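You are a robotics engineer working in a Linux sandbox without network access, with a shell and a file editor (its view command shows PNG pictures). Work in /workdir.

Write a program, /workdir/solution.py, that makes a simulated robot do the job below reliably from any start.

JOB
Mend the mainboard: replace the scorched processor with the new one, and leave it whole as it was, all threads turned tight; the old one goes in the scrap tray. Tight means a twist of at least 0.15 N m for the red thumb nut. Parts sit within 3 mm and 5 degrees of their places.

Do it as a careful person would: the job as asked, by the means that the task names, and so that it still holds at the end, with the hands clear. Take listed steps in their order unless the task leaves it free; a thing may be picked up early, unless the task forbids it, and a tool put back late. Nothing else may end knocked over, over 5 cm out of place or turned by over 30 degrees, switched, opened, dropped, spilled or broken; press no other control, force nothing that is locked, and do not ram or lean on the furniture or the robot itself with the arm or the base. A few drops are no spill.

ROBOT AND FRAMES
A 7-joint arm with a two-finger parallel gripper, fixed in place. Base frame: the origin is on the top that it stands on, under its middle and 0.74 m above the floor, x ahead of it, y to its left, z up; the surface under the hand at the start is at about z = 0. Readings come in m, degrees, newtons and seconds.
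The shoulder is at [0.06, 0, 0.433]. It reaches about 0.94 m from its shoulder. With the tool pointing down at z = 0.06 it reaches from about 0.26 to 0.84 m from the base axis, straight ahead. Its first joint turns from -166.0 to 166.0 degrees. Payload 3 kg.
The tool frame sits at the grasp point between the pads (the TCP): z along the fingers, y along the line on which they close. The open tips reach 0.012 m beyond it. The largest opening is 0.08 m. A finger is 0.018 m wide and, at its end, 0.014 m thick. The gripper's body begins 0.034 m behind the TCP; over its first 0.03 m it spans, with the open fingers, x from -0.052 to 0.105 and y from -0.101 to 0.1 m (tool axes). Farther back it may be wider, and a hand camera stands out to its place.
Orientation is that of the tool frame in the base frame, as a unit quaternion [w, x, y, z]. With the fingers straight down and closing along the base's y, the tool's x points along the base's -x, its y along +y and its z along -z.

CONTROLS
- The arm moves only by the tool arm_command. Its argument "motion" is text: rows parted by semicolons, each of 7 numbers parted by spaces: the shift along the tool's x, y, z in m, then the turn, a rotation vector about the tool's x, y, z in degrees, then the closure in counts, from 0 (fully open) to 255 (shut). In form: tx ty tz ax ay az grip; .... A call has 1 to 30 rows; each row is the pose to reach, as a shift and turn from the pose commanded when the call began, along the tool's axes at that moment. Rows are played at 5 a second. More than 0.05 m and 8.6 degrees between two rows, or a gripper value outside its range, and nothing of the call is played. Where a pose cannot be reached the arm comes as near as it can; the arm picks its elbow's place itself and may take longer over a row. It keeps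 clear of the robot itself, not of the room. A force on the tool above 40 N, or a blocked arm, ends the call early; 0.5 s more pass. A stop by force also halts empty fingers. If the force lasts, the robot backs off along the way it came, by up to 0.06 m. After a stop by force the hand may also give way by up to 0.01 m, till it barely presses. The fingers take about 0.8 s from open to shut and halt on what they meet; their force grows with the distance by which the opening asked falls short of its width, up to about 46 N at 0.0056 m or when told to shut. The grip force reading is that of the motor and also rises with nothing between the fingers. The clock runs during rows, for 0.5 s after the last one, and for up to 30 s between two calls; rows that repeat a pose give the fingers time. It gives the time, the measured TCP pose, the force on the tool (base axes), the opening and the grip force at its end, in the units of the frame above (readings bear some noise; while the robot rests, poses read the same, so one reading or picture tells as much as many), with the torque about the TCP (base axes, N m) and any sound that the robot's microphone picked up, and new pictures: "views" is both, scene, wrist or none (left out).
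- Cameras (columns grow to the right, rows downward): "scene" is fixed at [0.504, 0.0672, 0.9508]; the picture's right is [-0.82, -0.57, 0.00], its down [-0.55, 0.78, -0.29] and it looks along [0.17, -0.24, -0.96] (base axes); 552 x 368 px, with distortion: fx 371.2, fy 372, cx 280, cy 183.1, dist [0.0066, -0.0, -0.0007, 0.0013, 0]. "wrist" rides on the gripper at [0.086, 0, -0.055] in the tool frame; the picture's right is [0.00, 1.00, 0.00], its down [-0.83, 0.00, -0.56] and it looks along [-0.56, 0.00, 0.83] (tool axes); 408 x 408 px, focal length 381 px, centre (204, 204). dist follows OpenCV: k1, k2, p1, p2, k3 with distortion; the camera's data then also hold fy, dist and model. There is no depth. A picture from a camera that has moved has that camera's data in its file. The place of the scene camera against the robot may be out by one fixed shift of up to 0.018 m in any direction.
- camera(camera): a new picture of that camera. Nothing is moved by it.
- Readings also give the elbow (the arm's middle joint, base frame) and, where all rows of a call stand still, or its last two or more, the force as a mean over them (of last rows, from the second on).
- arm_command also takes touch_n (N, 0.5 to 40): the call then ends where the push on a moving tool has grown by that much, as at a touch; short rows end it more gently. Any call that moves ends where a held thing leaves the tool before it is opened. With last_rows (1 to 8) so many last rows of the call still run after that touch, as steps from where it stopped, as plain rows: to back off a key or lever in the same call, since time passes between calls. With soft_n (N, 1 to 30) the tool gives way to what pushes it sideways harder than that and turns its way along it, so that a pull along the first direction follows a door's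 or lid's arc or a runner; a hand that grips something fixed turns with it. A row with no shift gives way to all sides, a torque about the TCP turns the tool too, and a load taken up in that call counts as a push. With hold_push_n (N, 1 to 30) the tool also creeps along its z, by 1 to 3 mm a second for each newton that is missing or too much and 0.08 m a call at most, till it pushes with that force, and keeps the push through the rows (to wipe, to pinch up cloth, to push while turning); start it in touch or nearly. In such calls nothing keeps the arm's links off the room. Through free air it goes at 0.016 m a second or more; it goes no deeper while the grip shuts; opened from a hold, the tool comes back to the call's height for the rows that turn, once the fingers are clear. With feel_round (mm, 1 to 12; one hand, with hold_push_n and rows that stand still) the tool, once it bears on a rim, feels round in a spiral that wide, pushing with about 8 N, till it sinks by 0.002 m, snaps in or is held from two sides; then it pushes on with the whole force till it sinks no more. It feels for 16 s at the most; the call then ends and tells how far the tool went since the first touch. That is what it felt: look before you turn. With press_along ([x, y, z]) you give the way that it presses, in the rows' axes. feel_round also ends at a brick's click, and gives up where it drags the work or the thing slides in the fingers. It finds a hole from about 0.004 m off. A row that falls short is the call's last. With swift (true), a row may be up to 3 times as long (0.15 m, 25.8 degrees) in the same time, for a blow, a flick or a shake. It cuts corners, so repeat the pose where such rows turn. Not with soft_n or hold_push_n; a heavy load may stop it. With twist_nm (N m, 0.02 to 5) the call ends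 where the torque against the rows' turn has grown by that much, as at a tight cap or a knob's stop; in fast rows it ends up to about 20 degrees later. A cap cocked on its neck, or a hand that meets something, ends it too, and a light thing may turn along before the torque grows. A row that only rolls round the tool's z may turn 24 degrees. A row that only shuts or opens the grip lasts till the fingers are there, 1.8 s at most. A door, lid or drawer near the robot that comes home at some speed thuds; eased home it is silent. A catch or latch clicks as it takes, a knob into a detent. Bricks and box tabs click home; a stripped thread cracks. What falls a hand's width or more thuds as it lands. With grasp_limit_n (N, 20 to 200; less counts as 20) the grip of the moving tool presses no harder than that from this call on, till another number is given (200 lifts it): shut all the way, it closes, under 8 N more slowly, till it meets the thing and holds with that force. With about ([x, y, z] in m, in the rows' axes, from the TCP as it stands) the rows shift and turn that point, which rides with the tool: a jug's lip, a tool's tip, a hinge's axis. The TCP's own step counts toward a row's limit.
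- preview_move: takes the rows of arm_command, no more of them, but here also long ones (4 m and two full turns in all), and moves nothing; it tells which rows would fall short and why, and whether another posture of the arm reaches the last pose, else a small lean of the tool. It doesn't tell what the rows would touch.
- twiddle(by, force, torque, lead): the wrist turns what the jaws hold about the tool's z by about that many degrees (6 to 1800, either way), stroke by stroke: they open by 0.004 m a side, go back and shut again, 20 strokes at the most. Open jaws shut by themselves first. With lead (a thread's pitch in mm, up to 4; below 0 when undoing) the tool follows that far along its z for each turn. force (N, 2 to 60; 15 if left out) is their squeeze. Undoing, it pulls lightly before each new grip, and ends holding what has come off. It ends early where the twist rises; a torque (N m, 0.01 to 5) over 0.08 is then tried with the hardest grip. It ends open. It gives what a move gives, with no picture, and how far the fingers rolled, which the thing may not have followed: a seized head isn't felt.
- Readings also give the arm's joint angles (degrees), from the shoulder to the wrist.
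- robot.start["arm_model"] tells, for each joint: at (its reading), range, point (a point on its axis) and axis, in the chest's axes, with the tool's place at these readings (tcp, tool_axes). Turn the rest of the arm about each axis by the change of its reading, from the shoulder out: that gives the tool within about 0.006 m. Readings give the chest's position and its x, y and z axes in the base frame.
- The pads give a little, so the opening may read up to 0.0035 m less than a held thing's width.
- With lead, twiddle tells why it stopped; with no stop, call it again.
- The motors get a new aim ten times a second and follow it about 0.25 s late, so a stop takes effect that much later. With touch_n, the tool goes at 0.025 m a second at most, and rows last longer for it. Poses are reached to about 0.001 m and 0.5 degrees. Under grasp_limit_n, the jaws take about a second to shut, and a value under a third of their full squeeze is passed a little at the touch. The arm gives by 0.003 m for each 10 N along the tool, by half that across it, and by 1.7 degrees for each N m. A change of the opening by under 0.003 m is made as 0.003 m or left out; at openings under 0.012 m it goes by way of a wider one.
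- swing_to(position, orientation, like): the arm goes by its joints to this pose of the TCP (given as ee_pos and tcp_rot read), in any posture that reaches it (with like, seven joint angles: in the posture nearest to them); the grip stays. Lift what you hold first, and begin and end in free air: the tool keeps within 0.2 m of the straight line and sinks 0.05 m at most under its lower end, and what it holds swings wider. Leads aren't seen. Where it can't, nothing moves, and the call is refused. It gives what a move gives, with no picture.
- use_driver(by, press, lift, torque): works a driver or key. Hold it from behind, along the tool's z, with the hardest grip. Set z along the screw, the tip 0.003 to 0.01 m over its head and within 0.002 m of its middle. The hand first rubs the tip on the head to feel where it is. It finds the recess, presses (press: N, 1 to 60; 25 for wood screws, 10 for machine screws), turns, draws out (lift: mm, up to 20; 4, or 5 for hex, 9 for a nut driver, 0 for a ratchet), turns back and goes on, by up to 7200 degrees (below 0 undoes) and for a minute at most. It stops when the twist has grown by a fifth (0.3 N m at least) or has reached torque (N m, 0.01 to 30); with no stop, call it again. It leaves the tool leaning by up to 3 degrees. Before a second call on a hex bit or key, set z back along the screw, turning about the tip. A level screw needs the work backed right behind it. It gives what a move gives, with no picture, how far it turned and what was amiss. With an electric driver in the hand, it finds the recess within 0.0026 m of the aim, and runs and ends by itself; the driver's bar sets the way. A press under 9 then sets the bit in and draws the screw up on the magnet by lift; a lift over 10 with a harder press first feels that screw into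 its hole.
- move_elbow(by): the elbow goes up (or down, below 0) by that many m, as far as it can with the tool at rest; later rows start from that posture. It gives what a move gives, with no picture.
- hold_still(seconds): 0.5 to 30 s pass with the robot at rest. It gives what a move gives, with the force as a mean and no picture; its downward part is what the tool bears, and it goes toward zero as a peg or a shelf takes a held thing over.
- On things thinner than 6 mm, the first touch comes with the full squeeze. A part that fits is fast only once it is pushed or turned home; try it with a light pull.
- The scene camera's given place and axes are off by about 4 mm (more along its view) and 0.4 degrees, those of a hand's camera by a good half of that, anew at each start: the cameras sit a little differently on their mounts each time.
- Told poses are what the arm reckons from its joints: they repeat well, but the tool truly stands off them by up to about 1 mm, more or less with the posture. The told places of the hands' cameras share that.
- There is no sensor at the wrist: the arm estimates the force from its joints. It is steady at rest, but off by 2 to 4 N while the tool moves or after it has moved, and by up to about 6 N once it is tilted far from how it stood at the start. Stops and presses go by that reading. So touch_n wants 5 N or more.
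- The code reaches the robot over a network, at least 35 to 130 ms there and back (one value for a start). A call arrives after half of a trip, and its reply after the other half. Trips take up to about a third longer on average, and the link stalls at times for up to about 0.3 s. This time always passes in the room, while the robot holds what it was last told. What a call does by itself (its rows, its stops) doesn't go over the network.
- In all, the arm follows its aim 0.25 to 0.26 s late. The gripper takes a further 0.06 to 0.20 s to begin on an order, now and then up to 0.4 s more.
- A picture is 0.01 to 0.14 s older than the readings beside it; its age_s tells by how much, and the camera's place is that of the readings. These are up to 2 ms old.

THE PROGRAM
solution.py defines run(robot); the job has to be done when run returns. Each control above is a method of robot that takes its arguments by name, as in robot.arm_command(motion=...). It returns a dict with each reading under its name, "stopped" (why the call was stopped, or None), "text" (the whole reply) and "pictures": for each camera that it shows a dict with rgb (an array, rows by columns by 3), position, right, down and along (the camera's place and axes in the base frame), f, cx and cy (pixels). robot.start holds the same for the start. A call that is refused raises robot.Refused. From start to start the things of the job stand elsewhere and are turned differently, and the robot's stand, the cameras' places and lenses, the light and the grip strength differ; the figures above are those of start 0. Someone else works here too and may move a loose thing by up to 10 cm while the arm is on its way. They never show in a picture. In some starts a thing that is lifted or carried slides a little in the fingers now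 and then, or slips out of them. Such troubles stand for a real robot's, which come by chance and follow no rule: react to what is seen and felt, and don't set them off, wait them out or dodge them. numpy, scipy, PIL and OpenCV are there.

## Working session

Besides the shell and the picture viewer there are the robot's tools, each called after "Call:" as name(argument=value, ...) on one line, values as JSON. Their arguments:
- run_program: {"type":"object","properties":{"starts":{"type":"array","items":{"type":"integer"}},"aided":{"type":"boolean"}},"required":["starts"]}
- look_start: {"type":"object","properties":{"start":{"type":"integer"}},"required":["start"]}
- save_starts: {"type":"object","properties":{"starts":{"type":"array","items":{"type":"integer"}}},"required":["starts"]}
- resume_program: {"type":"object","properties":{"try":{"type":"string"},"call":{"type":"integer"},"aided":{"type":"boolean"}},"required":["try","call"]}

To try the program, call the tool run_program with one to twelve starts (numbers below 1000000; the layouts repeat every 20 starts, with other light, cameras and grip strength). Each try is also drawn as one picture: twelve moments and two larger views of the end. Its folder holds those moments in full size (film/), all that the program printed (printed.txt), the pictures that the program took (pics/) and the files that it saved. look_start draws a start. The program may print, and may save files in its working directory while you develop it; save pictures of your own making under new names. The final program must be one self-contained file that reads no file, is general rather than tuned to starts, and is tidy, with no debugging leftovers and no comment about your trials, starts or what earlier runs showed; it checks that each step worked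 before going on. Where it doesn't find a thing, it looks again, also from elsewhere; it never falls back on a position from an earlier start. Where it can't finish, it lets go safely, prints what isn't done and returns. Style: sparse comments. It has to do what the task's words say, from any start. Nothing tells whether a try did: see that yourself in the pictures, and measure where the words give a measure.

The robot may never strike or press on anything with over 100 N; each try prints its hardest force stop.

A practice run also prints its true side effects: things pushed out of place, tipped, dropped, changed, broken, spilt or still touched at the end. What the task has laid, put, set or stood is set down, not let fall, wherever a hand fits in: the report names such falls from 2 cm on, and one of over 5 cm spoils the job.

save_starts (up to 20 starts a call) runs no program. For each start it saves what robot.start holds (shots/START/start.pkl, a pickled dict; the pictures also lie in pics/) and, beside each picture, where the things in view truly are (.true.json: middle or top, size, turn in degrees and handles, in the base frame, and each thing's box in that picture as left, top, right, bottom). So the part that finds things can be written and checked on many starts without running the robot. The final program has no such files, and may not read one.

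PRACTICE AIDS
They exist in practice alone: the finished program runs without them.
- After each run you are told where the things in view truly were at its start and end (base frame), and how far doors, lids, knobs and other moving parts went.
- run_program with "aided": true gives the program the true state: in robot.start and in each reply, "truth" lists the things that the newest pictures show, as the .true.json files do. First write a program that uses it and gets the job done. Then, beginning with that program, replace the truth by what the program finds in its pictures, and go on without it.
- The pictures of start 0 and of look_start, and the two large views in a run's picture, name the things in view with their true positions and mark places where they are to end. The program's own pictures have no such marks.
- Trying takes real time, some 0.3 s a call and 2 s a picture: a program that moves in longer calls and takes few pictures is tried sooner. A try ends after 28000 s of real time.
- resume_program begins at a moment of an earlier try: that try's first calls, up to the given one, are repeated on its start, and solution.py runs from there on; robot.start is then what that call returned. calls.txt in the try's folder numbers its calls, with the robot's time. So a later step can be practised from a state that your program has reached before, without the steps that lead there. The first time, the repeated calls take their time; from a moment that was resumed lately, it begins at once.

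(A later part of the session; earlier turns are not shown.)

View /workdir/pics/m.png

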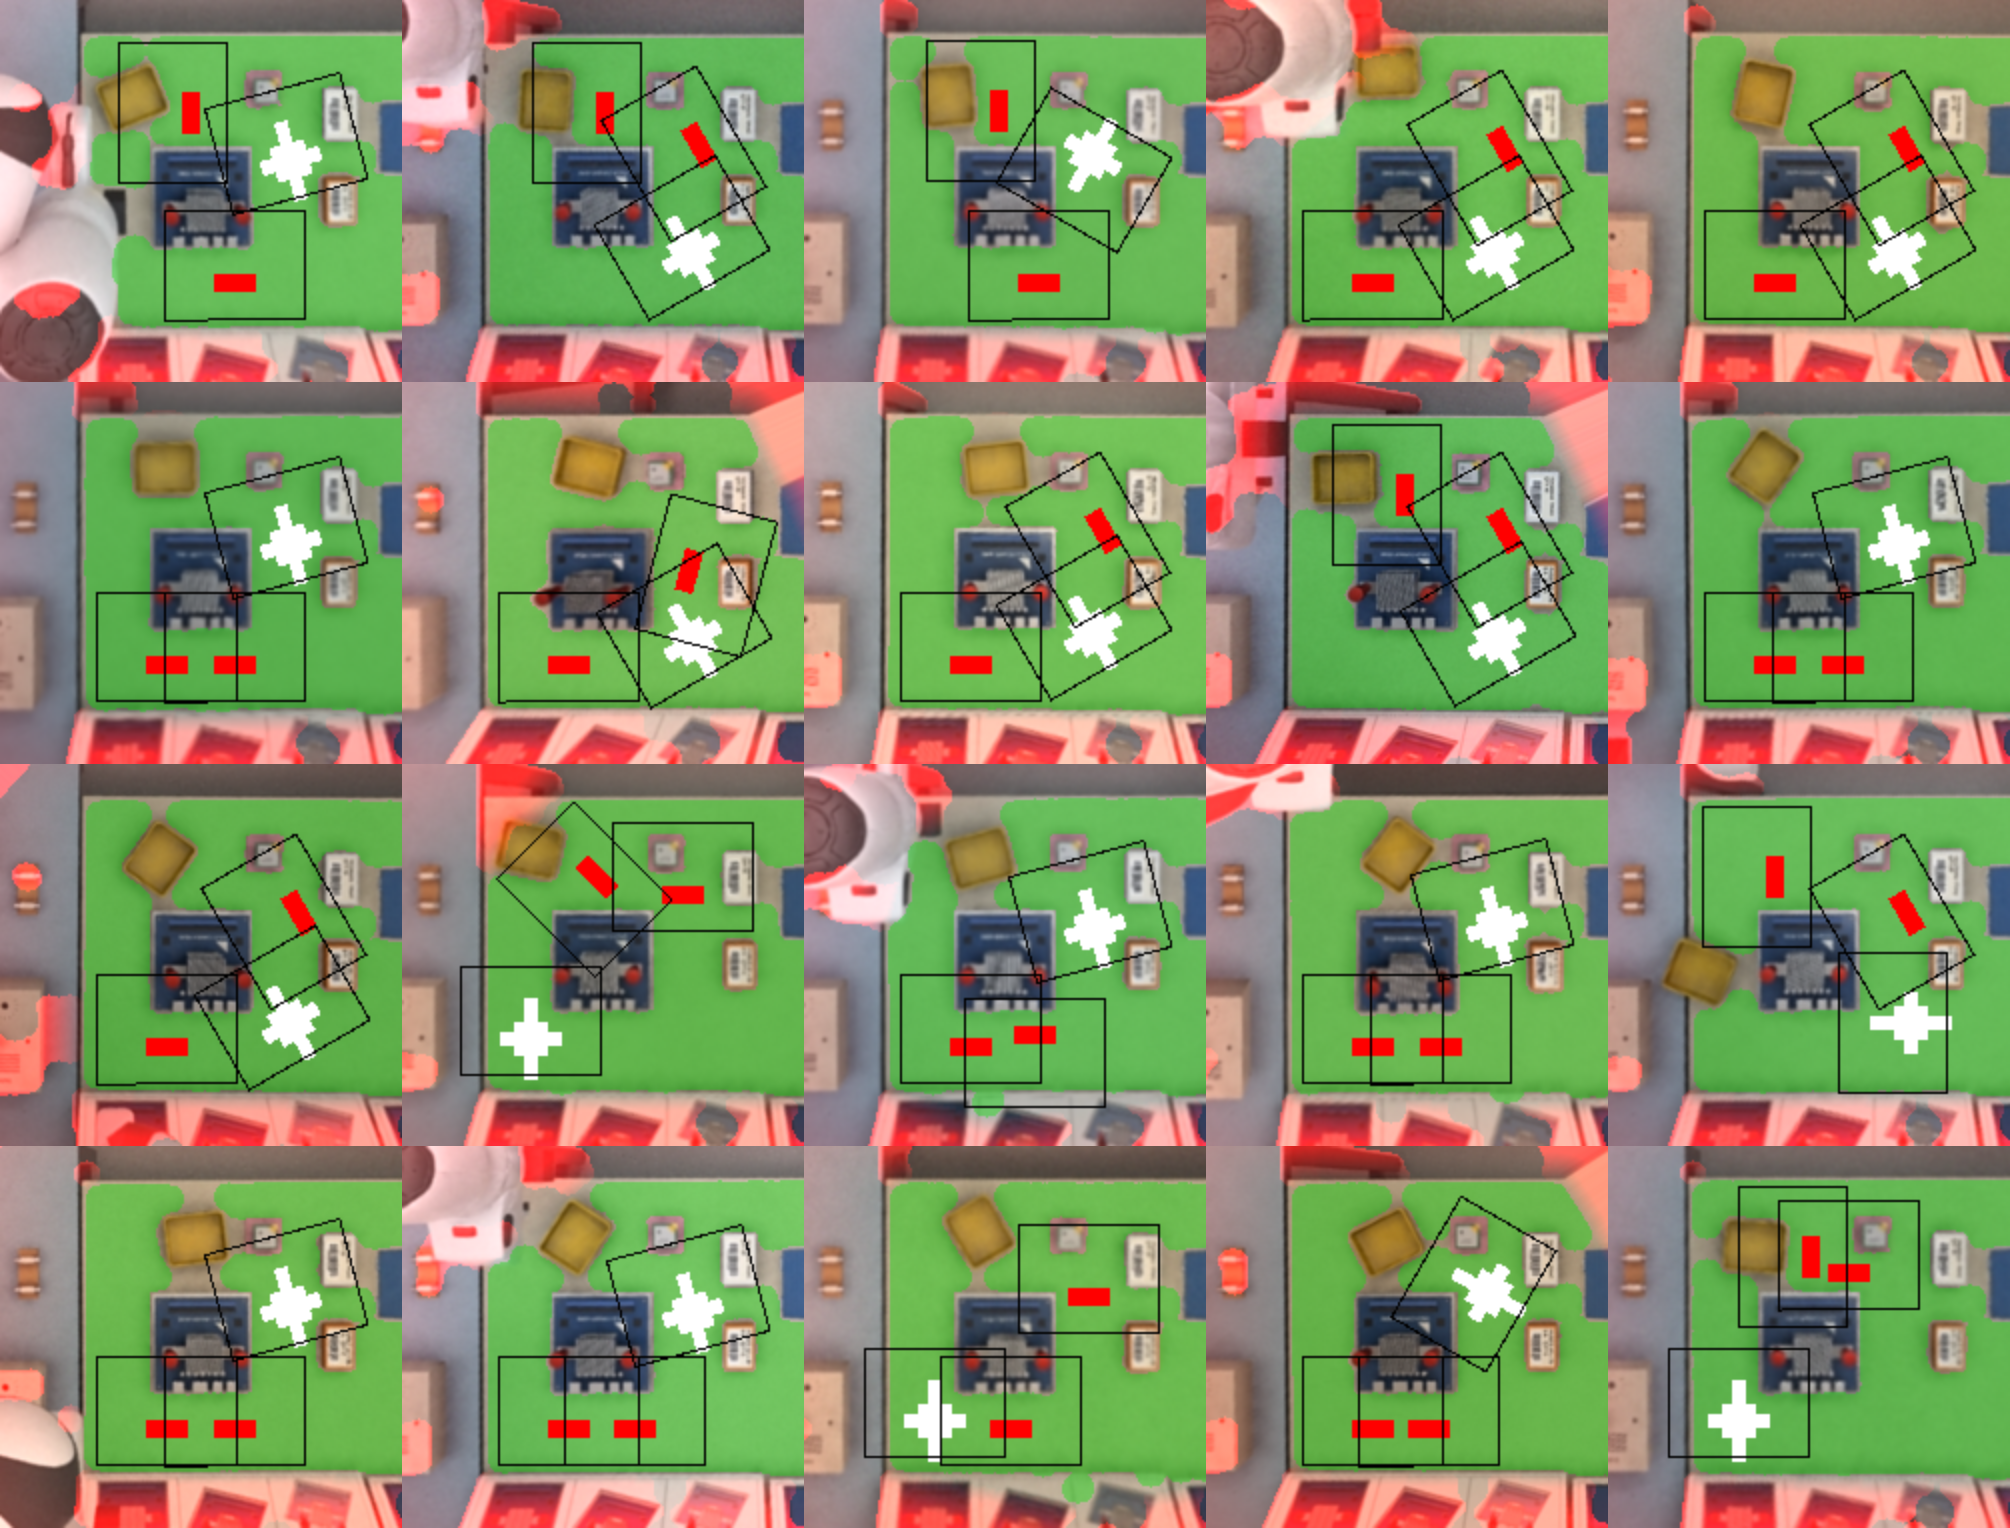

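```bash
cd /workdir; ls; ls src dev runs; wc -l src/*; cat dev/build.sh; cat src/a_geometry.py src/b_pictures.py src/c_edges.py
```

```text
dev
pics
runs
shots
solution.py
src
start0
summ.py
dev:
S.py
V.py
base.py
build.sh
crop.py
data.py
fitboard.py
fitparts.py
last.sh
mont.py
t1.py
t2.py
t3.py
t4.py
t5.py
t6.py
v_core.py
v_models.py
vis.py
x1.py

runs:
002_start1
003_start14
004_start14
005_start14
006_start14
007_start14
008_start14
009_start10
009_start17
009_start19
009_start4
009_start7
009_start8
010_start14
011_start11
011_start3
012_start11
012_start3

src:
a_geometry.py
b_pictures.py
c_edges.py
d_models.py
e_fitting.py
f_ground.py
g_arm.py
h_bench.py
i_job.py
z_dev.py
  108 src/a_geometry.py
   81 src/b_pictures.py
   90 src/c_edges.py
   53 src/d_models.py
  154 src/e_fitting.py
   76 src/f_ground.py
  121 src/g_arm.py
  187 src/h_bench.py
  241 src/i_job.py
   72 src/z_dev.py
 1183 total
cd /workdir; cat src/[a-e]_*.py > dev/V.py; cat src/[a-y]_*.py > dev/S.py
if [ "$1" = dev ]; then cat dev/S.py src/z_dev.py $2 $3 > solution.py; fi
if [ "$1" = final ]; then cp dev/S.py solution.py; fi
python -c "import ast;ast.parse(open('/workdir/solution.py').read())"
"""Replace the scorched processor on the mainboard.

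The parts are known by their shapes. Their edges are fitted to the pictures before
every pick and every placement, and each step is checked by touch and by sight.
"""
from collections import namedtuple

import cv2
import numpy as np
from scipy.spatial.transform import Rotation

MM = 1e-3


# ---------------------------------------------------------------- geometry

def rot(axis, degrees):
    return Rotation.from_euler(axis, degrees, degrees=True).as_matrix()


def unit(v):
    v = np.asarray(v, float)
    return v / (np.linalg.norm(v, axis=-1, keepdims=True) + 1e-12)


def wrap(angle, period=360.0):
    return (angle + period / 2) % period - period / 2


class Pose:
    """A rigid frame; all lengths in this program are millimetres."""

    def __init__(self, p=(0, 0, 0), R=None):
        self.p = np.array(p, float)
        self.R = np.eye(3) if R is None else R

    def __matmul__(self, other):
        return Pose(self.p + self.R @ other.p, self.R @ other.R)

    def __call__(self, points):
        return np.asarray(points, float) @ self.R.T + self.p

    def inv(self):
        return Pose(-self.R.T @ self.p, self.R.T)

    def nudged(self, step):
        return self @ Pose(step[:3], Rotation.from_rotvec(step[3:6], degrees=True).as_matrix())

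    def step_to(self, other):
        rel = self.inv() @ other
        return np.r_[rel.p, Rotation.from_matrix(rel.R).as_rotvec(degrees=True)]

    def shifted(self, by):
        return Pose(self.p + by, self.R)

    def raised(self, by):
        return self.shifted((0, 0, by))

    def turned(self, degrees):
        return Pose(self.p, self.R @ rot('z', degrees))

    def at_height(self, z):
        return Pose([self.p[0], self.p[1], z], self.R)

    @property
    def yaw(self):
        return np.degrees(np.arctan2(-self.R[0, 1], self.R[1, 1]))

    @property
    def tilt(self):
        return np.degrees(np.arccos(np.clip(self.R[2, 2], -1, 1)))


def flat(p, yaw=0.0):
    return Pose(p, rot('z', yaw))


def hand(p, yaw=0.0, pitch=0.0):
    """Tool pose, fingers down; a positive pitch lifts the camera's side."""
    return Pose(p, rot('z', yaw) @ rot('y', 180 + pitch))


def bearing(p):
    return np.degrees(np.arctan2(p[1], p[0]))


def apart(a, b):
    return np.linalg.norm(np.subtract(a, b)[..., :2], axis=-1)


def box(pose, low, high):
    return pose, np.array(low, float), np.array(high, float)


def hidden(eye, points, boxes):
    """Which points lie behind one of the boxes, seen from the eye."""
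    out = np.zeros(len(points), bool)
    for pose, low, high in boxes:
        back = pose.inv()
        origin = back(eye)
        way = back(points) - origin
        way[np.abs(way) < 1e-9] = 1e-9
        a, b = (low - origin) / way, (high - origin) / way
        enter, leave = np.minimum(a, b).max(1), np.maximum(a, b).min(1)
        out |= (enter < leave) & (leave > 0) & (enter < 1 - 1.5 / np.linalg.norm(way, axis=1))
    return out


# ---------------------------------------------------------------- pictures

LIGHT, BLUE, RED, GREEN, GOLD, BLACK, ANY = range(7)
CHANNELS = np.array([[.33, .34, .33], [-.8, -.2, 1], [1, -.6, -.4], [-.9, 1.5, -.6],
                     [.6, .4, -1], [0, -.3, -.9], [0, 0, 0]], np.float32)
HUES = {BLUE: (217, 20, 0.42), RED: (0, 13, 0.5), GREEN: (155, 35, 0.25), GOLD: (48, 15, 0.45)}


class View:
    def __init__(self, picture, mount=np.zeros(6), tool=None, width=None):
        self.rgb = np.asarray(picture['rgb'], np.float32)
        self.smooth = cv2.GaussianBlur(self.rgb, (0, 0), 0.7)
        u, _, vt = np.linalg.svd(np.array([picture[k] for k in ('right', 'down', 'along')]).T)
        self.told = Pose(np.array(picture['position']) / MM, u @ vt)
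        self.focal = np.array([picture['f'], picture.get('fy', picture['f'])])
        self.centre = np.array([picture['cx'], picture['cy']]) - 0.5
        self.dist = picture.get('dist')
        self.tool = tool
        self.fingers = []
        if tool is not None:
            gap = width / 2 - 2
            self.fingers = [box(tool, (-11, gap, -40), (11, gap + 19, 14)),
                            box(tool, (-11, -gap - 19, -40), (11, -gap, 14)),
                            box(tool, (-13, gap, -40), (13, gap + 32, -4)),
                            box(tool, (-13, -gap - 32, -40), (13, -gap, -4))]
        self.remount(mount)

    def remount(self, mount):
        self.eye = self.told.nudged(mount)

    def project(self, points):
        local = (np.asarray(points, float) - self.eye.p) @ self.eye.R
        xy = local[..., :2] / np.maximum(local[..., 2:], 1.0)
        if self.dist is not None:
            k1, k2, p1, p2, k3 = self.dist
            x, y = xy[..., 0], xy[..., 1]
            r2 = np.minimum(x * x + y * y, 1.5)
            gain = 1 + r2 * (k1 + r2 * (k2 + r2 * k3))
            xy = np.stack([x * gain + 2 * p1 * x * y + p2 * (r2 + 2 * x * x),
                           y * gain + 2 * p2 * x * y + p1 * (r2 + 2 * y * y)], -1)
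        return xy * self.focal + self.centre

    def sees(self, points, boxes=(), margin=4):
        uv = self.project(points)
        inside = ((uv > margin) & (uv < np.array(self.rgb.shape[1::-1]) - 1 - margin)).all(-1)
        behind = hidden(self.eye.p, np.reshape(points, (-1, 3)), list(boxes) + self.fingers)
        return inside & ~behind.reshape(inside.shape)

    def sample(self, uv, image=None):
        uv = np.clip(uv, -1e4, 1e4).astype(np.float32)
        return cv2.remap(self.smooth if image is None else image, uv[..., 0], uv[..., 1],
                         cv2.INTER_CUBIC if image is None else cv2.INTER_LINEAR,
                         borderMode=cv2.BORDER_REPLICATE)

    def colours(self, points):
        return self.sample(self.project(points)[None])[0]

    def paint(self, channel):
        """Where the picture has a part's colour; for LIGHT, where it is ribbed like bare fins."""
        dimmest = self.smooth.min(2)
        white = np.median(self.smooth[dimmest >= np.percentile(dimmest, 75)], 0) + 1
        balanced = self.smooth * np.clip(white.mean() / white, 0.75, 1.35)
        hue, saturation, value = cv2.split(cv2.cvtColor(balanced, cv2.COLOR_RGB2HSV))
        if channel == LIGHT:
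            grey = np.log(value + 20)
            ribs = (np.abs(grey - cv2.GaussianBlur(grey, (0, 0), 2)) > 0.04) & (saturation < 0.3)
            return np.float32(cv2.GaussianBlur(np.float32(ribs), (0, 0), 6) > 0.6)
        middle, spread, least = HUES[channel]
        return np.float32((np.abs(wrap(hue - middle)) < spread) & (saturation > least) & (value > 25))


def grid(centre, half, cell):
    steps = np.arange(-half, half + cell / 2, cell)
    x, y = np.meshgrid(steps, steps)
    return np.stack([x, y, 0 * x], -1) + centre


def disc(radius):
    return cv2.getStructuringElement(cv2.MORPH_ELLIPSE, (2 * radius + 1, 2 * radius + 1))


# ---------------------------------------------------------------- edge models

def line(a, b, inward, channel, count=None, spacing=2.0):
    """Edge samples as rows: point, tangent, way to the channel's high side, channel, facing."""
    a, b = np.array(a, float), np.array(b, float)
    count = count or max(2, int(np.linalg.norm(b - a) / spacing) - 1)
    along = np.linspace(0, 1, count + 2)[1:-1, None]
    return np.hstack([a + along * (b - a),
                      np.tile(np.r_[unit(b - a), unit(inward), channel, 0], (count, 1))])


def outline(corners, z, channel, spacing=2.0, sign=1):
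    corners = np.array([(x, y, z) for x, y in corners], float)
    return np.vstack([line(a, b, sign * (corners.mean(0) - (a + b) / 2), channel, spacing=spacing)
                      for a, b in zip(corners, np.roll(corners, -1, 0))])


def rectangle(x0, x1, y0, y1, z, channel, spacing=2.0, sign=1):
    return outline([(x0, y0), (x1, y0), (x1, y1), (x0, y1)], z, channel, spacing, sign)


def arc(centre, radius, angles, channel):
    out = np.stack([np.cos(angles), np.sin(angles), 0 * angles], 1)
    return np.hstack([np.array(centre) + radius * out, np.cross([0, 0, 1], out), -out,
                      np.tile([channel, 0], (len(angles), 1))])


def circle(centre, radius, channel, count=12):
    return arc(centre, radius, np.linspace(0, 2 * np.pi, count, endpoint=False), channel)


def facing(edges, side):
    """Keep edges to the near (-1) or far (1) side of their block."""
    return np.c_[edges[:, :10], np.full(len(edges), side)]


def block(x0, x1, y0, y1, z0, z1, channel, spacing=2.0):
    return np.vstack([facing(rectangle(x0, x1, y0, y1, z0, channel, spacing), -1),
                      facing(rectangle(x0, x1, y0, y1, z1, channel, spacing), 1)])


class Model:
    """A part's edges and solid boxes, with the patch of colour that gives it away."""

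    def __init__(self, edges, solids, colour, middle, radius, period):
        self.table = np.vstack(edges) if edges else None
        self.solids, self.period = solids, period
        self.colour, self.middle, self.radius = colour, np.array(middle, float), radius

    def edges(self, eye):
        points = self.table[:, :3]
        side = ((eye - points) * self.table[:, 6:9]).sum(1)
        return self.table[(side * self.table[:, 10] >= 0) & ~hidden(eye, points, self.boxes(Pose()))]

    def boxes(self, pose, grow=0.0):
        return [box(pose, np.subtract(low, grow), np.add(high, grow)) for low, high in self.solids]


class Turned(Model):
    """A red stack of cylinders (radius, from z, to z), known by its silhouette."""

    def __init__(self, steps, **looks):
        super().__init__([], [((-r, -r, z0), (r, r, z1)) for r, z0, z1 in steps], RED, **looks)
        self.steps = steps

    def outlines(self, eye):
        rows, bearing = [], np.arctan2(eye[1], eye[0])
        for r, z0, z1 in self.steps:
            for z in (z0, z1):
                rim = circle((0, 0, z), r, RED, 40)
                rim[:, 6:9] = unit([0, 0, (z0 + z1) / 2] - rim[:, :3])
                rows.append(rim)
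            spread = np.arccos(min(1, r / max(np.hypot(*eye[:2]), 1e-6)))
            for angle in (bearing - spread, bearing + spread):
                x, y = r * np.cos(angle), r * np.sin(angle)
                rows.append(line((x, y, z0), (x, y, z1), (-x, -y, 0), RED, 10))
        return np.vstack(rows)

    def edges(self, eye):
        rows = self.outlines(eye)
        way = rows[:, :3] - eye + 1e-9
        nearest = -(way[:, :2] @ eye[:2]) / (way[:, :2] ** 2).sum(1)
        clear = np.ones(len(rows), bool)
        for r, z0, z1 in self.steps:
            a, b = (z0 + 0.03 - eye[2]) / way[:, 2], (z1 - 0.03 - eye[2]) / way[:, 2]
            along = np.clip(nearest, np.minimum(a, b), np.maximum(a, b))
            clear &= np.linalg.norm(eye[:2] + along[:, None] * way[:, :2], axis=1) > r - 0.03
        return rows[clear]
```

```bash
cd /workdir; cat src/d_models.py src/e_fitting.py
```

```text
# ---------------------------------------------------------------- the parts

def board_model():
    ports = [(-44, -28), (-15, 7), (15, 29), (35, 49)]
    edges = [rectangle(-70, 70, -62, 78, 13.6, BLUE, 4),
             outline([(37.4, 40), (37.4, 21.75), (19.2, 40)], 13.6, LIGHT, 1.5),
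             facing(line((-50, 57, 13.6), (50, 57, 13.6), (0, 1, 0), BLACK, 24), -1),
             facing(line((-50, 57, 20.1), (50, 57, 20.1), (0, 1, 0), BLACK, 24), 1)]
    edges += [block(x - 6, x + 6, 34.2, 46.2, 13.6, 15.2, BLACK, 1.5) for x in (-54, 54)]
    edges += [circle((x, -35, 21.7), 3.07, LIGHT, 10) for x in range(-30, 31, 10)]
    edges += [rectangle(a, b, -60.8, -45, 25.6, LIGHT, 2.5) for a, b in ports]
    solids = [((a, -60.8, 13), (b, -45, 25.5)) for a, b in ports]
    solids += [((-50, 57, 13), (50, 72, 20)), ((-24, -24, 13), (24, 24, 27)),
               ((46, -4, 13), (54, 4, 41)), ((-54, -4, 13), (-46, 4, 41))]
    return Model(edges, solids, BLUE, middle=(0, 8, 13.6), radius=70, period=360)


def cooler_model():
    top, strap, side = 27.24, 4.72, 26.0
    edges = []
    for s in (-1, 1):
        edges += [line((x, -side, top), (x, side, top), (s, 0, 0), LIGHT, 3)
                  for x in 4.22 * np.arange(-6, 7) - s * 0.82]
        edges += [facing(line((s * 60, -9, z), (s * 60, 9, z), (-s, 0, 0), ANY, 14), face)
                  for z, face in ((4.6, -1), (strap, 1))]
        edges += [facing(circle((s * 50, 0, z), 3.35, ANY, 20), face)
                  for z, face in ((5.5, -1), (4.07, 1))]
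        for t in (-1, 1):
            edges += [line((s * 27, t * 9.08, strap), (s * 60, t * 9.08, strap), (0, -t, 0), ANY, 18),
                      line((s * side, t * side, strap), (s * side, t * side, top), (0, -t, 0), ANY, 12),
                      line((s * side, t * 10, strap), (s * side, t * side, strap), (0, 0, 1), ANY, 8)]
    return Model(edges, [((-25.5, -25.5, 4), (25.5, 25.5, 27)), ((-59, -8.5, 3), (59, 8.5, 3.9))],
                 LIGHT, middle=(0, 0, top), radius=28, period=180)


def tray_model():
    sides = [((s, -0.75, 1), (s, 0.75, 1)) for s in (-1, 1)]
    sides += [((-0.8, s, 1), (0.8, s, 1)) for s in (-1, 1)]
    edges = [facing(line(np.multiply(a, size), np.multiply(b, size), -np.add(a, b) * [1, 1, 0],
                         GOLD, 20), face)
             for size, face in (((43.84, 36.2, 0), -1), ((44.8, 37.4, 22), 1)) for a, b in sides]
    return Model(edges, [], GOLD, middle=(0, 0, 11), radius=42, period=180)


BOARD, COOLER, TRAY = board_model(), cooler_model(), tray_model()
NUT = Turned([(7.04, -0.25, 10.3), (4, 10.3, 25.3), (10.62, 25.3, 37.35)],
             middle=(0, 0, 24), radius=11, period=1)
CHIP = Model([block(-18.75, 18.75, -18.75, 18.75, 0.46, 1.74, GREEN, 1.5),
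              rectangle(-15.08, 15.08, -15.08, 15.08, 4.92, ANY, 1.2)],
             [((-15, -15, 1), (15, 15, 4.9)), ((-18.5, -18.5, 0.6), (18.5, 18.5, 1.6))],
             GREEN, middle=(0, 0, 2), radius=21, period=90)


# ---------------------------------------------------------------- fitting

def visible_edges(view, model, pose, boxes):
    edges = model.edges(pose.inv()(view.eye.p))
    return edges[view.sees(pose(edges[:, :3]), boxes)]


def edge_normals(view, pose, edges):
    points = edges[:, :3]
    uv = view.project(pose(points))
    normal = unit(view.project(pose(points + 0.1 * edges[:, 3:6])) - uv)[:, ::-1] * [1, -1]
    inward = view.project(pose(points + 0.1 * edges[:, 6:9])) - uv
    return normal * np.sign((normal * inward).sum(1))[:, None]


def contrast(slope, edges):
    channel = edges[:, 9].astype(int)
    return np.where(channel == ANY, np.linalg.norm(slope, axis=-1) / 1.7,
                    (slope * CHANNELS[channel]).sum(-1))


class Fit:
    """A model's edges paired with those of one picture."""

    def __init__(self, view, model, pose, reach, boxes):
        self.view, self.pose = view, pose
        edges = visible_edges(view, model, pose, boxes)
        self.expected = len(edges)
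        self.points, self.normal, self.found = np.zeros((0, 3)), np.zeros((0, 2)), np.zeros((0, 2))
        if len(edges):
            self.pair(edges, reach)

    def pair(self, edges, reach):
        view, points = self.view, edges[:, :3]
        uv, normal = view.project(self.pose(points)), edge_normals(view, self.pose, edges)
        tangent = normal[:, ::-1] * [1, -1]
        offsets = np.arange(-reach - 1, reach + 1.01, 0.5)
        across = uv + offsets[:, None, None] * normal
        colour = sum(view.sample(across + k * tangent) for k in (-1.2, 0, 1.2)) / 3
        rise = contrast(colour[2:] - colour[:-2], edges).T
        before, here, after = rise[:, :-2], rise[:, 1:-1], rise[:, 2:]
        offsets = offsets[2:-2]
        peak = (here >= before) & (here > after) & (here > 2.5)
        merit = peak * np.sqrt(np.abs(here)) * np.exp(-0.7 * (offsets / reach) ** 2)
        best = merit.argmax(1)
        keep = np.flatnonzero(merit.max(1) > 0)
        at = keep, best[keep]
        bend = before[at] - 2 * here[at] + after[at]
        shift = offsets[at[1]] + 0.25 * (before[at] - after[at]) / bend
        self.points, self.normal = points[keep], normal[keep]
        self.found = uv[keep] + shift[:, None] * normal[keep]

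    def misses(self, pose=None):
        pose = self.pose if pose is None else pose
        return ((self.view.project(pose(self.points)) - self.found) * self.normal).sum(1)


Match = namedtuple('Match', 'pose score fits')


def descend(residuals, x, rounds=3):
    """Gauss-Newton; residuals(x) gives the values and their weights."""
    for _ in range(rounds):
        values, weights = residuals(x)
        slopes = np.stack([(residuals(x + 0.01 * e)[0] - values) / 0.01 for e in np.eye(len(x))], 1)
        x = x - np.linalg.lstsq(slopes * weights[:, None], values * weights, rcond=None)[0]
    return x


def track(views, model, guess, freedom, boxes=(), reach=12, frame=None):
    """Pull a model onto the pictures; freedom is the spread allowed along the frame's axes."""
    freedom = np.maximum(np.array(freedom, float), 1e-3)
    frame = frame or guess
    inner, step = frame.inv() @ guess, np.zeros(6)
    for reach in np.geomspace(reach, 2, 5):
        fits = [Fit(view, model, frame.nudged(step) @ inner, reach, boxes) for view in views]

        def residuals(x):
            pose = frame.nudged(x) @ inner
            miss = np.concatenate([fit.misses(pose) for fit in fits])
            weight = 1 / (1 + (miss / (0.4 * reach)) ** 2)
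            return np.r_[miss, x], np.r_[weight / (0.4 * reach), 1 / freedom]

        step = descend(residuals, step)
    pose = frame.nudged(step) @ inner
    pose.R = Rotation.from_matrix(pose.R).as_matrix()
    fits = [Fit(view, model, pose, 2, boxes) for view in views]
    hits = sum((np.abs(fit.misses()) < 1.2).sum() for fit in fits)
    return Match(pose, hits / (sum(fit.expected for fit in fits) + 5), fits)


def patches(view, model, z, count):
    """Middles of the likeliest patches of a part's colour, taken to lie at height z."""
    axis = view.eye.R[:, 2]
    distance = (z - view.eye.p[2]) / axis[2]
    cell = max(model.radius / 12, distance / 250)
    points = grid(view.eye.p + distance * axis, distance, cell)
    paint = view.sample(view.project(points), view.paint(model.colour)) * view.sees(points)
    spread = 0.7 * model.radius / cell
    paint = cv2.morphologyEx(paint, cv2.MORPH_CLOSE, disc(round(1.3 * spread)))
    merit = cv2.GaussianBlur(paint, (0, 0), spread) - cv2.GaussianBlur(paint, (0, 0), 2 * spread)
    peak = (merit == cv2.dilate(merit, np.ones((9, 9)))) & (merit > 0.01)
    return points[peak][np.argsort(-merit[peak])[:count]]


def scan(view, model, middle, lean, boxes):
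    """The place and turn near a patch at which the model's edges stand out best."""
    grain = max(1.4, model.radius / 24)
    pixels = max(1.0, 0.5 * grain * view.focal[0] / np.linalg.norm(middle - view.eye.p))
    image = cv2.GaussianBlur(view.rgb, (0, 0), 0.7 * pixels)
    shifts = grid(0, 21, grain).reshape(-1, 1, 3)
    best = -np.inf, None
    for yaw in np.arange(0, 360 if lean else model.period, np.degrees(grain / model.radius)):
        pose = Pose(middle, rot('z', yaw) @ rot('y', lean)) @ Pose(-model.middle)
        edges = visible_edges(view, model, pose, boxes)
        edges = edges[::len(edges) // 120 + 1]
        if len(edges) < 15:
            continue
        uv = view.project(pose(edges[:, :3]) + shifts)
        across = pixels * edge_normals(view, pose, edges)
        slope = view.sample(uv + across, image) - view.sample(uv - across, image)
        merit = np.tanh(contrast(slope, edges) / 15).sum(1) / (len(edges) + 10)
        if merit.max() > best[0]:
            best = merit.max(), pose.shifted(shifts[merit.argmax(), 0])
    return best[1]


def search(view, model, level=0.0, boxes=(), lean=0.0, count=4):
    """Matches of a part that rests at about that level, anywhere in the picture, best first."""
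    z = level + (model.radius if lean else model.middle[2])
    poses = [scan(view, model, middle, lean, boxes) for middle in patches(view, model, z, count)]
    matches = [track([view], model, pose, (5, 5, 0.5, 0, 0, 5), boxes, 4, Pose(pose.p))
               for pose in poses if pose]
    return sorted(matches, key=lambda match: -match.score)


def solve_mount(fits):
    """The wrist camera's true seat on the hand, from one board seen from several sides."""
    start = flat(np.mean([fit.pose.p for fit in fits], 0) * [1, 1, 0], fits[0].pose.yaw)
    weights = [0.8 / (1 + (fit.misses() / 0.8) ** 2) for fit in fits]
    spread = np.r_[3, 3, 3, 0.4, 0.4, 0.4, 50, 50, 0.7, 0.05, 0.05, 50,
                   [0.3, 0.3, 0.3, 0.06, 0.06, 0.06] * len(fits)]

    def residuals(x):
        misses = []
        for fit, wobble in zip(fits, x[12:].reshape(-1, 6)):
            fit.view.remount(x[:6])
            misses.append(fit.misses(start.nudged(x[6:12] + wobble)))
        return np.concatenate(misses + [x]), np.concatenate(weights + [1 / spread])

    x = descend(residuals, np.zeros(len(spread)))
    return x[:6], start.nudged(x[6:12])
```

```bash
cd /workdir; cat src/f_ground.py src/g_arm.py src/h_bench.py
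```

```text
# ---------------------------------------------------------------- room on the bench

REACH = (330, 790)
WRIST_MIDDLE, WRIST_PLAY = 45, 140
HAND_BODY = [(-110, 57, -106, 106)]


def wrist_turn(p, yaw):
    """How far the wrist is from the middle of its range with the hand at this place and yaw."""
    return wrap(yaw - bearing(p) - WRIST_MIDDLE)


def covered(pose, rectangles, points):
    x, y, _ = np.moveaxis(pose.inv()(points), -1, 0)
    return np.any([(x > x0) & (x < x1) & (y > y0) & (y < y1) for x0, x1, y0, y1 in rectangles], 0)


def opened(mask, radius):
    return cv2.morphologyEx(np.uint8(mask), cv2.MORPH_OPEN, disc(radius))


class Ground:
    """A map of the bare bench round the board, and of where the hand should not hang low."""

    CELL = 3.0

    def __init__(self, views, board):
        self.points = grid(board.p, 360, self.CELL)
        off_board = np.abs(board.inv()(self.points) - BOARD.middle)[..., :2].max(-1) - 75
        plain, self.free = np.any([self.surfaces(view, off_board) for view in views], 0)
        bench = opened(self.free | (off_board < 10), 12)
        cv2.fillConvexPoly(bench, cv2.convexHull(cv2.findNonZero(bench)), 1)
        clutter = cv2.dilate(opened(~plain & (bench == 0), 6), disc(4))
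        self.hazard = self.inset(1 - cv2.erode(bench, disc(4))) * np.float32(0.1 + 0.9 * clutter)

    def inset(self, mask):
        return cv2.distanceTransform(np.uint8(mask), cv2.DIST_L2, 5) * self.CELL

    def surfaces(self, view, off_board):
        """Wide plain areas, and those of them that are the bench top."""
        image = np.log(cv2.GaussianBlur(view.rgb, (0, 0), 1.2) + 10)
        colour = view.sample(view.project(self.points), image)
        rough = cv2.morphologyEx(colour.mean(2), cv2.MORPH_GRADIENT, disc(1))
        plain = view.sees(self.points) & (off_board > 0) & (rough < 0.14)
        border = plain & (off_board < 50)
        if not border.any():
            return plain, border
        colour -= np.median(colour[border], 0)
        alike = plain & (np.ptp(colour, axis=2) < 0.12) & (np.abs(colour.mean(2) + 0.1) < 0.35)
        count, regions = cv2.connectedComponents(opened(alike, 7), connectivity=4)
        touching = np.bincount(regions[border], minlength=count) > 40
        return opened(plain, 7) > 0, touching[regions] & (regions > 0)

    def reserve(self, pose, rectangles):
        self.free &= ~covered(pose, rectangles, self.points)

    def spot(self, footprint, near, tall=()):
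        """The best place for a part and the fingers round it, with the hand off the tall points."""
        room, reach = self.inset(self.free), apart(self.points, 0)
        local = grid(0, 156, self.CELL)
        best = -np.inf, None
        for turn in range(-180, 180, 15):
            pose = flat((0, 0, 0), near.yaw + turn)
            gap = cv2.erode(room, np.uint8(covered(pose, footprint, local)))
            hazard = cv2.dilate(self.hazard, np.uint8(covered(pose, HAND_BODY, local)))
            fine = (gap > 0) & (reach > REACH[0]) & (reach < REACH[1])
            fine &= np.abs(wrist_turn(np.moveaxis(self.points, -1, 0), pose.yaw)) < WRIST_PLAY
            for point in tall:
                fine &= ~covered(pose, np.add(HAND_BODY, (-12, 12, -12, 12)), point - self.points)
            merit = np.minimum(gap, 20) - hazard - 0.04 * apart(self.points, near.p) - 0.02 * abs(turn)
            merit[~fine] = -np.inf
            if merit.max() > best[0]:
                best = merit.max(), pose.shifted(self.points.reshape(-1, 3)[merit.argmax()])
        return best[1]


# ---------------------------------------------------------------- the arm

class Mishap(Exception):
    """A step went wrong, and may be tried again."""


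class Stuck(Exception):
    """The job cannot go on."""


class Arm:
    def __init__(self, robot):
        self.robot, self.reading = robot, robot.start
        self.closure = self.counts(self.width)
        self.mount = np.zeros(6)
        self.held_width = None

    @staticmethod
    def counts(width):
        return int(np.clip(round(255 * (1 - width / 80)), 0, 255))

    @property
    def pose(self):
        w, x, y, z = self.reading['tcp_rot']
        return Pose(np.array(self.reading['ee_pos']) / MM, Rotation.from_quat([x, y, z, w]).as_matrix())

    @property
    def width(self):
        return self.reading['width'] / MM

    @property
    def yaw(self):
        """The hand's yaw, counted on past a half turn as the wrist joint is."""
        rough = bearing(self.pose.p) - self.reading['joint angles'][6]
        return rough + wrap(self.pose.yaw - rough)

    def view(self, camera='wrist'):
        picture = self.robot.camera(camera=camera)['pictures'][camera]
        return View(picture, self.mount, self.pose, self.width) if camera == 'wrist' else View(picture)

    def play(self, steps, **options):
        rows = (' '.join(f'{v:.5f}' for v in np.multiply(step, [MM, MM, MM, 1, 1, 1])) for step in steps)
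        motion = '; '.join(f'{row} {self.closure}' for row in rows)
        self.reading = self.robot.arm_command(motion=motion, **options)
        stopped = self.reading['stopped']
        if self.held_width and self.width < self.held_width - 4:
            self.held_width = None
            raise Mishap('the part slipped out of the fingers')
        if 'out of reach' in self.reading['text']:
            raise Mishap('a pose was out of reach')
        if stopped and not {'touch_n', 'twist_nm'} & set(options):
            raise Mishap(stopped)
        return stopped

    def go(self, target, stride=40.0, **options):
        """Move in a straight line, turning the way that the wrist has room for."""
        start, yaw = self.pose, self.yaw
        turn = wrap(target.yaw - yaw)
        if abs(turn) > 5:
            turn = bearing(target.p) + WRIST_MIDDLE + wrist_turn(target.p, target.yaw) - yaw
        lean = Rotation.from_matrix((rot('z', turn) @ start.R).T @ target.R).as_rotvec(degrees=True)
        way = target.p - start.p
        count = int(max(np.linalg.norm(way) / stride, (abs(turn) + np.linalg.norm(lean)) / 8)) + 1
        path = [Pose(start.p + k * way, rot('z', k * turn) @ start.R).nudged(np.r_[0, 0, 0, k * lean])
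                for k in np.linspace(0, 1, count + 1)]
        for first in range(0, count, 22):
            stopped = self.play([path[first].step_to(pose) for pose in path[first + 1:first + 23]], **options)
            if stopped:
                return stopped
        return None

    def rise(self, by, stride=20.0, **options):
        return self.go(self.pose.raised(by), stride, **options)

    def travel(self, target, height):
        """Reach a pose by way of a level stretch at that height or more."""
        if self.pose.p[2] < height - 2:
            self.go(self.pose.at_height(height))
        self.go(target.at_height(max(height, target.p[2])), 25 if self.held_width else 40)
        if target.p[2] < height:
            self.go(target)

    def settle(self, target, tolerance=0.3):
        for gain in (1, 0.8, 0.6, 0.6, 0.5, 0.5, 0.5, 0.5):
            error = self.pose.step_to(target)
            if np.hypot(*error[:2]) < tolerance and abs(error[2]) < 1 and np.abs(error[3:]).max() < 0.5:
                return
            self.go(self.pose.nudged(gain * error), 10)
            tolerance += 0.02

    def lower(self, z, beyond=0.0):
        """Feel the way straight down; tell how far above z a touch ended it, if one did."""
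        touch = None
        if self.pose.p[2] > z + 16 and self.go(self.pose.at_height(z + 13), 3, touch_n=7):
            touch = self.pose.p[2] - z
        for _ in range(4):
            if not self.go(self.pose.at_height(z - beyond), 1, touch_n=5):
                return None
            earlier, touch = touch, self.pose.p[2] - z
            if touch < 0.7 or (earlier is not None and earlier - touch < 0.5):
                break
        return touch

    def jaws(self, width):
        self.held_width = None
        if self.closure != self.counts(width) or abs(self.width - width) > 3:
            self.closure = self.counts(width)
            self.play([np.zeros(6)])

    def grasp(self, squeeze):
        self.closure = 255
        self.play([np.zeros(6)], grasp_limit_n=squeeze)
        self.held_width = self.width if self.width > 2 else None

    def twiddle(self, **options):
        self.held_width = None
        self.reading = self.robot.twiddle(**options)
        self.closure = 255 if self.reading['gripper_force'] > 5 else self.counts(self.width)
        return self.reading['stopped'] or ''


# ---------------------------------------------------------------- keeping track of things

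STUD_TIP, CHIP_SEAT, COOLER_SEAT, NUT_SEAT, NUT_PERCH = 41.0, 21.7, 26.7, 31.7, 36.0
TRAY_FLOOR, BOARD_TOP, STAND_TOP = 4.0, 13.6, 15.0
LIKELY, SURE = 0.5, 0.62

Hold = namedtuple('Hold', 'width opening squeeze height turns footprint')
NUT_HOLD = Hold(21, 36, 30, 35.0, range(0, 360, 30), [(-14, 14, -33, 33)])
CHIP_HOLD = Hold(36.7, 46, 22, 9.6, (-90, 90), [(-38, 38, -38, 38)])
COOLER_HOLD = Hold(52, 64, 35, 21.0, (0, 180), [(-61, 61, -10, 10), (-27, 27, -27, 27), (-11, 11, -47, 47)])


class Part:
    def __init__(self, name, model, hold=None, seat=None):
        self.name, self.model, self.hold, self.seat = name, model, hold, seat
        self.pose = None
        self.mounted = False


class Bench:
    """Where the board and its parts are, and how to see that again."""

    def __init__(self, arm):
        self.arm = arm
        self.board, self.tray = Part('mainboard', BOARD), Part('scrap tray', TRAY)
        self.cooler = Part('cooler', COOLER, COOLER_HOLD, Pose((0, 0, COOLER_SEAT)))
        self.old, self.new = (Part(name + ' processor', CHIP, CHIP_HOLD, Pose((0, 0, CHIP_SEAT)))
                              for name in ('scorched', 'new'))
        self.nuts = [Part(name + ' nut', NUT, NUT_HOLD, Pose((x, 0, NUT_SEAT)))
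                     for name, x in (('first', -50), ('second', 50))]
        self.parts = [self.cooler, self.old, self.new] + self.nuts
        self.load, self.grip = None, None

    def pose_of(self, part):
        return self.arm.pose @ self.grip if part is self.load else part.pose

    def boxes(self, but):
        return [solid for part in self.parts if part is not but and part.pose
                for solid in part.model.boxes(self.pose_of(part), 3 if part is self.load else 1)]

    def set_board(self, pose):
        for part in self.parts:
            if part.mounted:
                part.pose = pose @ (self.board.pose.inv() @ part.pose if part.pose else part.seat)
        self.board.pose = pose

    def travel(self, target):
        """Go there just high enough for the fingers and their load to clear what is on the way."""
        way = np.linspace(self.arm.pose.p, target.p, 30)
        sweep = max(self.arm.width / 2 + 35, 65 if self.load is self.cooler else 0)
        hang = max(12, self.grip.p[2] + 2) if self.load else 12
        height = STUD_TIP + hang
        for part in [self.cooler] + self.nuts:
            if part.pose and part is not self.load:
                gap = apart(way, part.pose.p).min() - 1.4 * part.model.radius
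                top = part.pose.p[2] + max(high[2] for _, high in part.model.solids)
                if gap < sweep:
                    height = max(height, top + (12 if self.load in self.nuts and gap > 15 else hang))
        self.arm.travel(target, height + 7)

    def gaze(self, point, yaw, height):
        """A picture from that height over a point, with the point in its middle."""
        back = 0.68 * (height + 55) - 86
        self.travel(hand(flat(point, yaw)((-max(back, 0), 0, height)), yaw))
        return self.arm.view()

    def wide_views(self, centre):
        ahead = flat(centre * [1, 1, 0], bearing(centre))
        if self.load:
            yield self.arm.view('scene')
        yield self.gaze(ahead.p, ahead.yaw, 370)
        yield self.arm.view('scene')
        for shift, turn in (((-90, 0, 0), 0), ((0, 110, 0), 35), ((0, -110, 0), -35), ((110, 0, 0), 0)):
            yield self.gaze(ahead(shift), ahead.yaw + turn, 330)

    def scout(self):
        """Places where the board may be, before anything is known of it."""
        if self.arm.pose.p[2] < 360:
            self.arm.go(self.arm.pose.at_height(370))
        for heading in (None, 0, -35, 35, -70, 70):
            if heading is not None:
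                self.arm.go(hand(flat((0, 0, 370), heading)((380, 0, 0)), heading))
            for camera in ('scene', 'wrist'):
                for match in search(self.arm.view(camera), BOARD, count=5):
                    if match.score > LIKELY and apart(match.pose.p, 0) < REACH[1] + 30:
                        yield match.pose.p

    def survey(self):
        """Find the board, and learn from it how the camera sits on the hand."""
        for place in self.scout():
            matches = search(next(self.wide_views(place)), BOARD, count=2)
            if matches and matches[0].score > SURE:
                break
        else:
            raise Stuck('the mainboard is nowhere to be seen')
        for part in self.parts:
            part.mounted = part is not self.new
        self.set_board(matches[0].pose)
        fits = matches[0].fits
        for turn, height in ((-120, 140), (-45, 110), (35, 140), (115, 120)):
            yaw = bearing(place) + WRIST_MIDDLE + turn
            self.travel(hand(self.board.pose.raised(height).p, yaw))
            match = track([self.arm.view()], BOARD, self.board.pose, (5, 5, 3, 1, 1, 2),
                          self.boxes(self.board), 16)
            if match.score > LIKELY:
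                fits += match.fits
        if len(fits) < 4:
            raise Mishap('the board was not seen from all sides')
        self.arm.mount, pose = solve_mount(fits)
        self.set_board(flat(pose.p, pose.yaw))

    def watch_board(self, view):
        """Measure the board in a picture; tell whether it still is about where it was."""
        before = self.board.pose
        match = track([view], BOARD, before, (3, 3, 0, 0, 0, 2), self.boxes(self.board))
        if match.score > LIKELY:
            self.set_board(match.pose)
            return apart(match.pose.p, before.p) < 8
        for wide in self.wide_views(before.p):
            for match in search(wide, BOARD, before.p[2], count=3):
                if match.score > SURE:
                    self.set_board(match.pose.at_height(before.p[2]))
                    return False
        raise Stuck('the mainboard is nowhere to be seen')

    def over_board(self, tool):
        """Bring the tool to a pose in the board's frame, and measure the board from there."""
        for _ in range(4):
            self.travel(self.board.pose @ tool)
            view = self.arm.view()
            if self.watch_board(view):
                return view
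            tool = tool.raised(15)
        raise Mishap('the board could not be measured')

    def is_twin(self, part, pose):
        return any(other is not part and other.model is part.model and other.pose
                   and apart(self.pose_of(other).p, pose.p) < 20 for other in self.parts)

    def whereabouts(self, part):
        """Poses that a loose part may have: where it was left, then what wider looks show."""
        if part.pose:
            yield part.pose
        level = STAND_TOP if part.model is CHIP else 0
        for view in self.wide_views((part.pose or self.board.pose).p):
            for match in search(view, part.model, level):
                if match.score > LIKELY and not self.is_twin(part, match.pose):
                    yield match.pose

    def locate(self, part, yaw_for):
        """Measure a loose part from close above, the hand at the yaw that suits its pose."""
        for guess in self.whereabouts(part):
            if not REACH[0] - 60 < apart(guess.p, 0) < REACH[1] + 50:
                continue
            height = part.hold.height + 55 if part.hold else 110
            self.travel(hand(guess.raised(height).p, yaw_for(guess)))
            view = self.arm.view()
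            match = track([view], part.model, guess, (5, 5, 0, 0, 0, 5), self.boxes(part),
                          5 if part is self.cooler else 14)
            if match.score > SURE:
                part.pose = match.pose
                return view
        raise Stuck(f'the {part.name} is nowhere to be seen')

    def watch_load(self, view):
        """Measure where the held part sits in the fingers."""
        model, guess = self.load.model, view.tool @ self.grip
        match = track([view], model, guess, (0.7, 0.7, 0.15, 0.2, 0.2, 0.5), reach=6, frame=view.tool)
        slid = track([view], model, guess, (4, 0.7, 4, 0.5, 10, 0.5), reach=24, frame=view.tool)
        if slid.score > match.score + 0.1:
            match = slid
        if match.score > LIKELY:
            self.grip = view.tool.inv() @ match.pose
        return match.score > LIKELY


def gold_corner_first(view, pose):
    """A processor's pose, turned so that its gold corner lies toward its +x and +y."""
    corner = np.array([(12.5, 12.5, 4.9), (9, 13, 4.9), (13, 9, 4.9), (11, 11, 4.9)])
    poses = [pose.turned(turn) for turn in range(0, 360, 90)]
    gold = np.array([view.colours(each(corner)).mean(0) @ CHANNELS[GOLD] for each in poses])
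    second, first = np.sort(gold)[-2:]
    if first < second + 12:
        raise Mishap('the gold corner of the processor is not to be seen')
    return poses[gold.argmax()]
```

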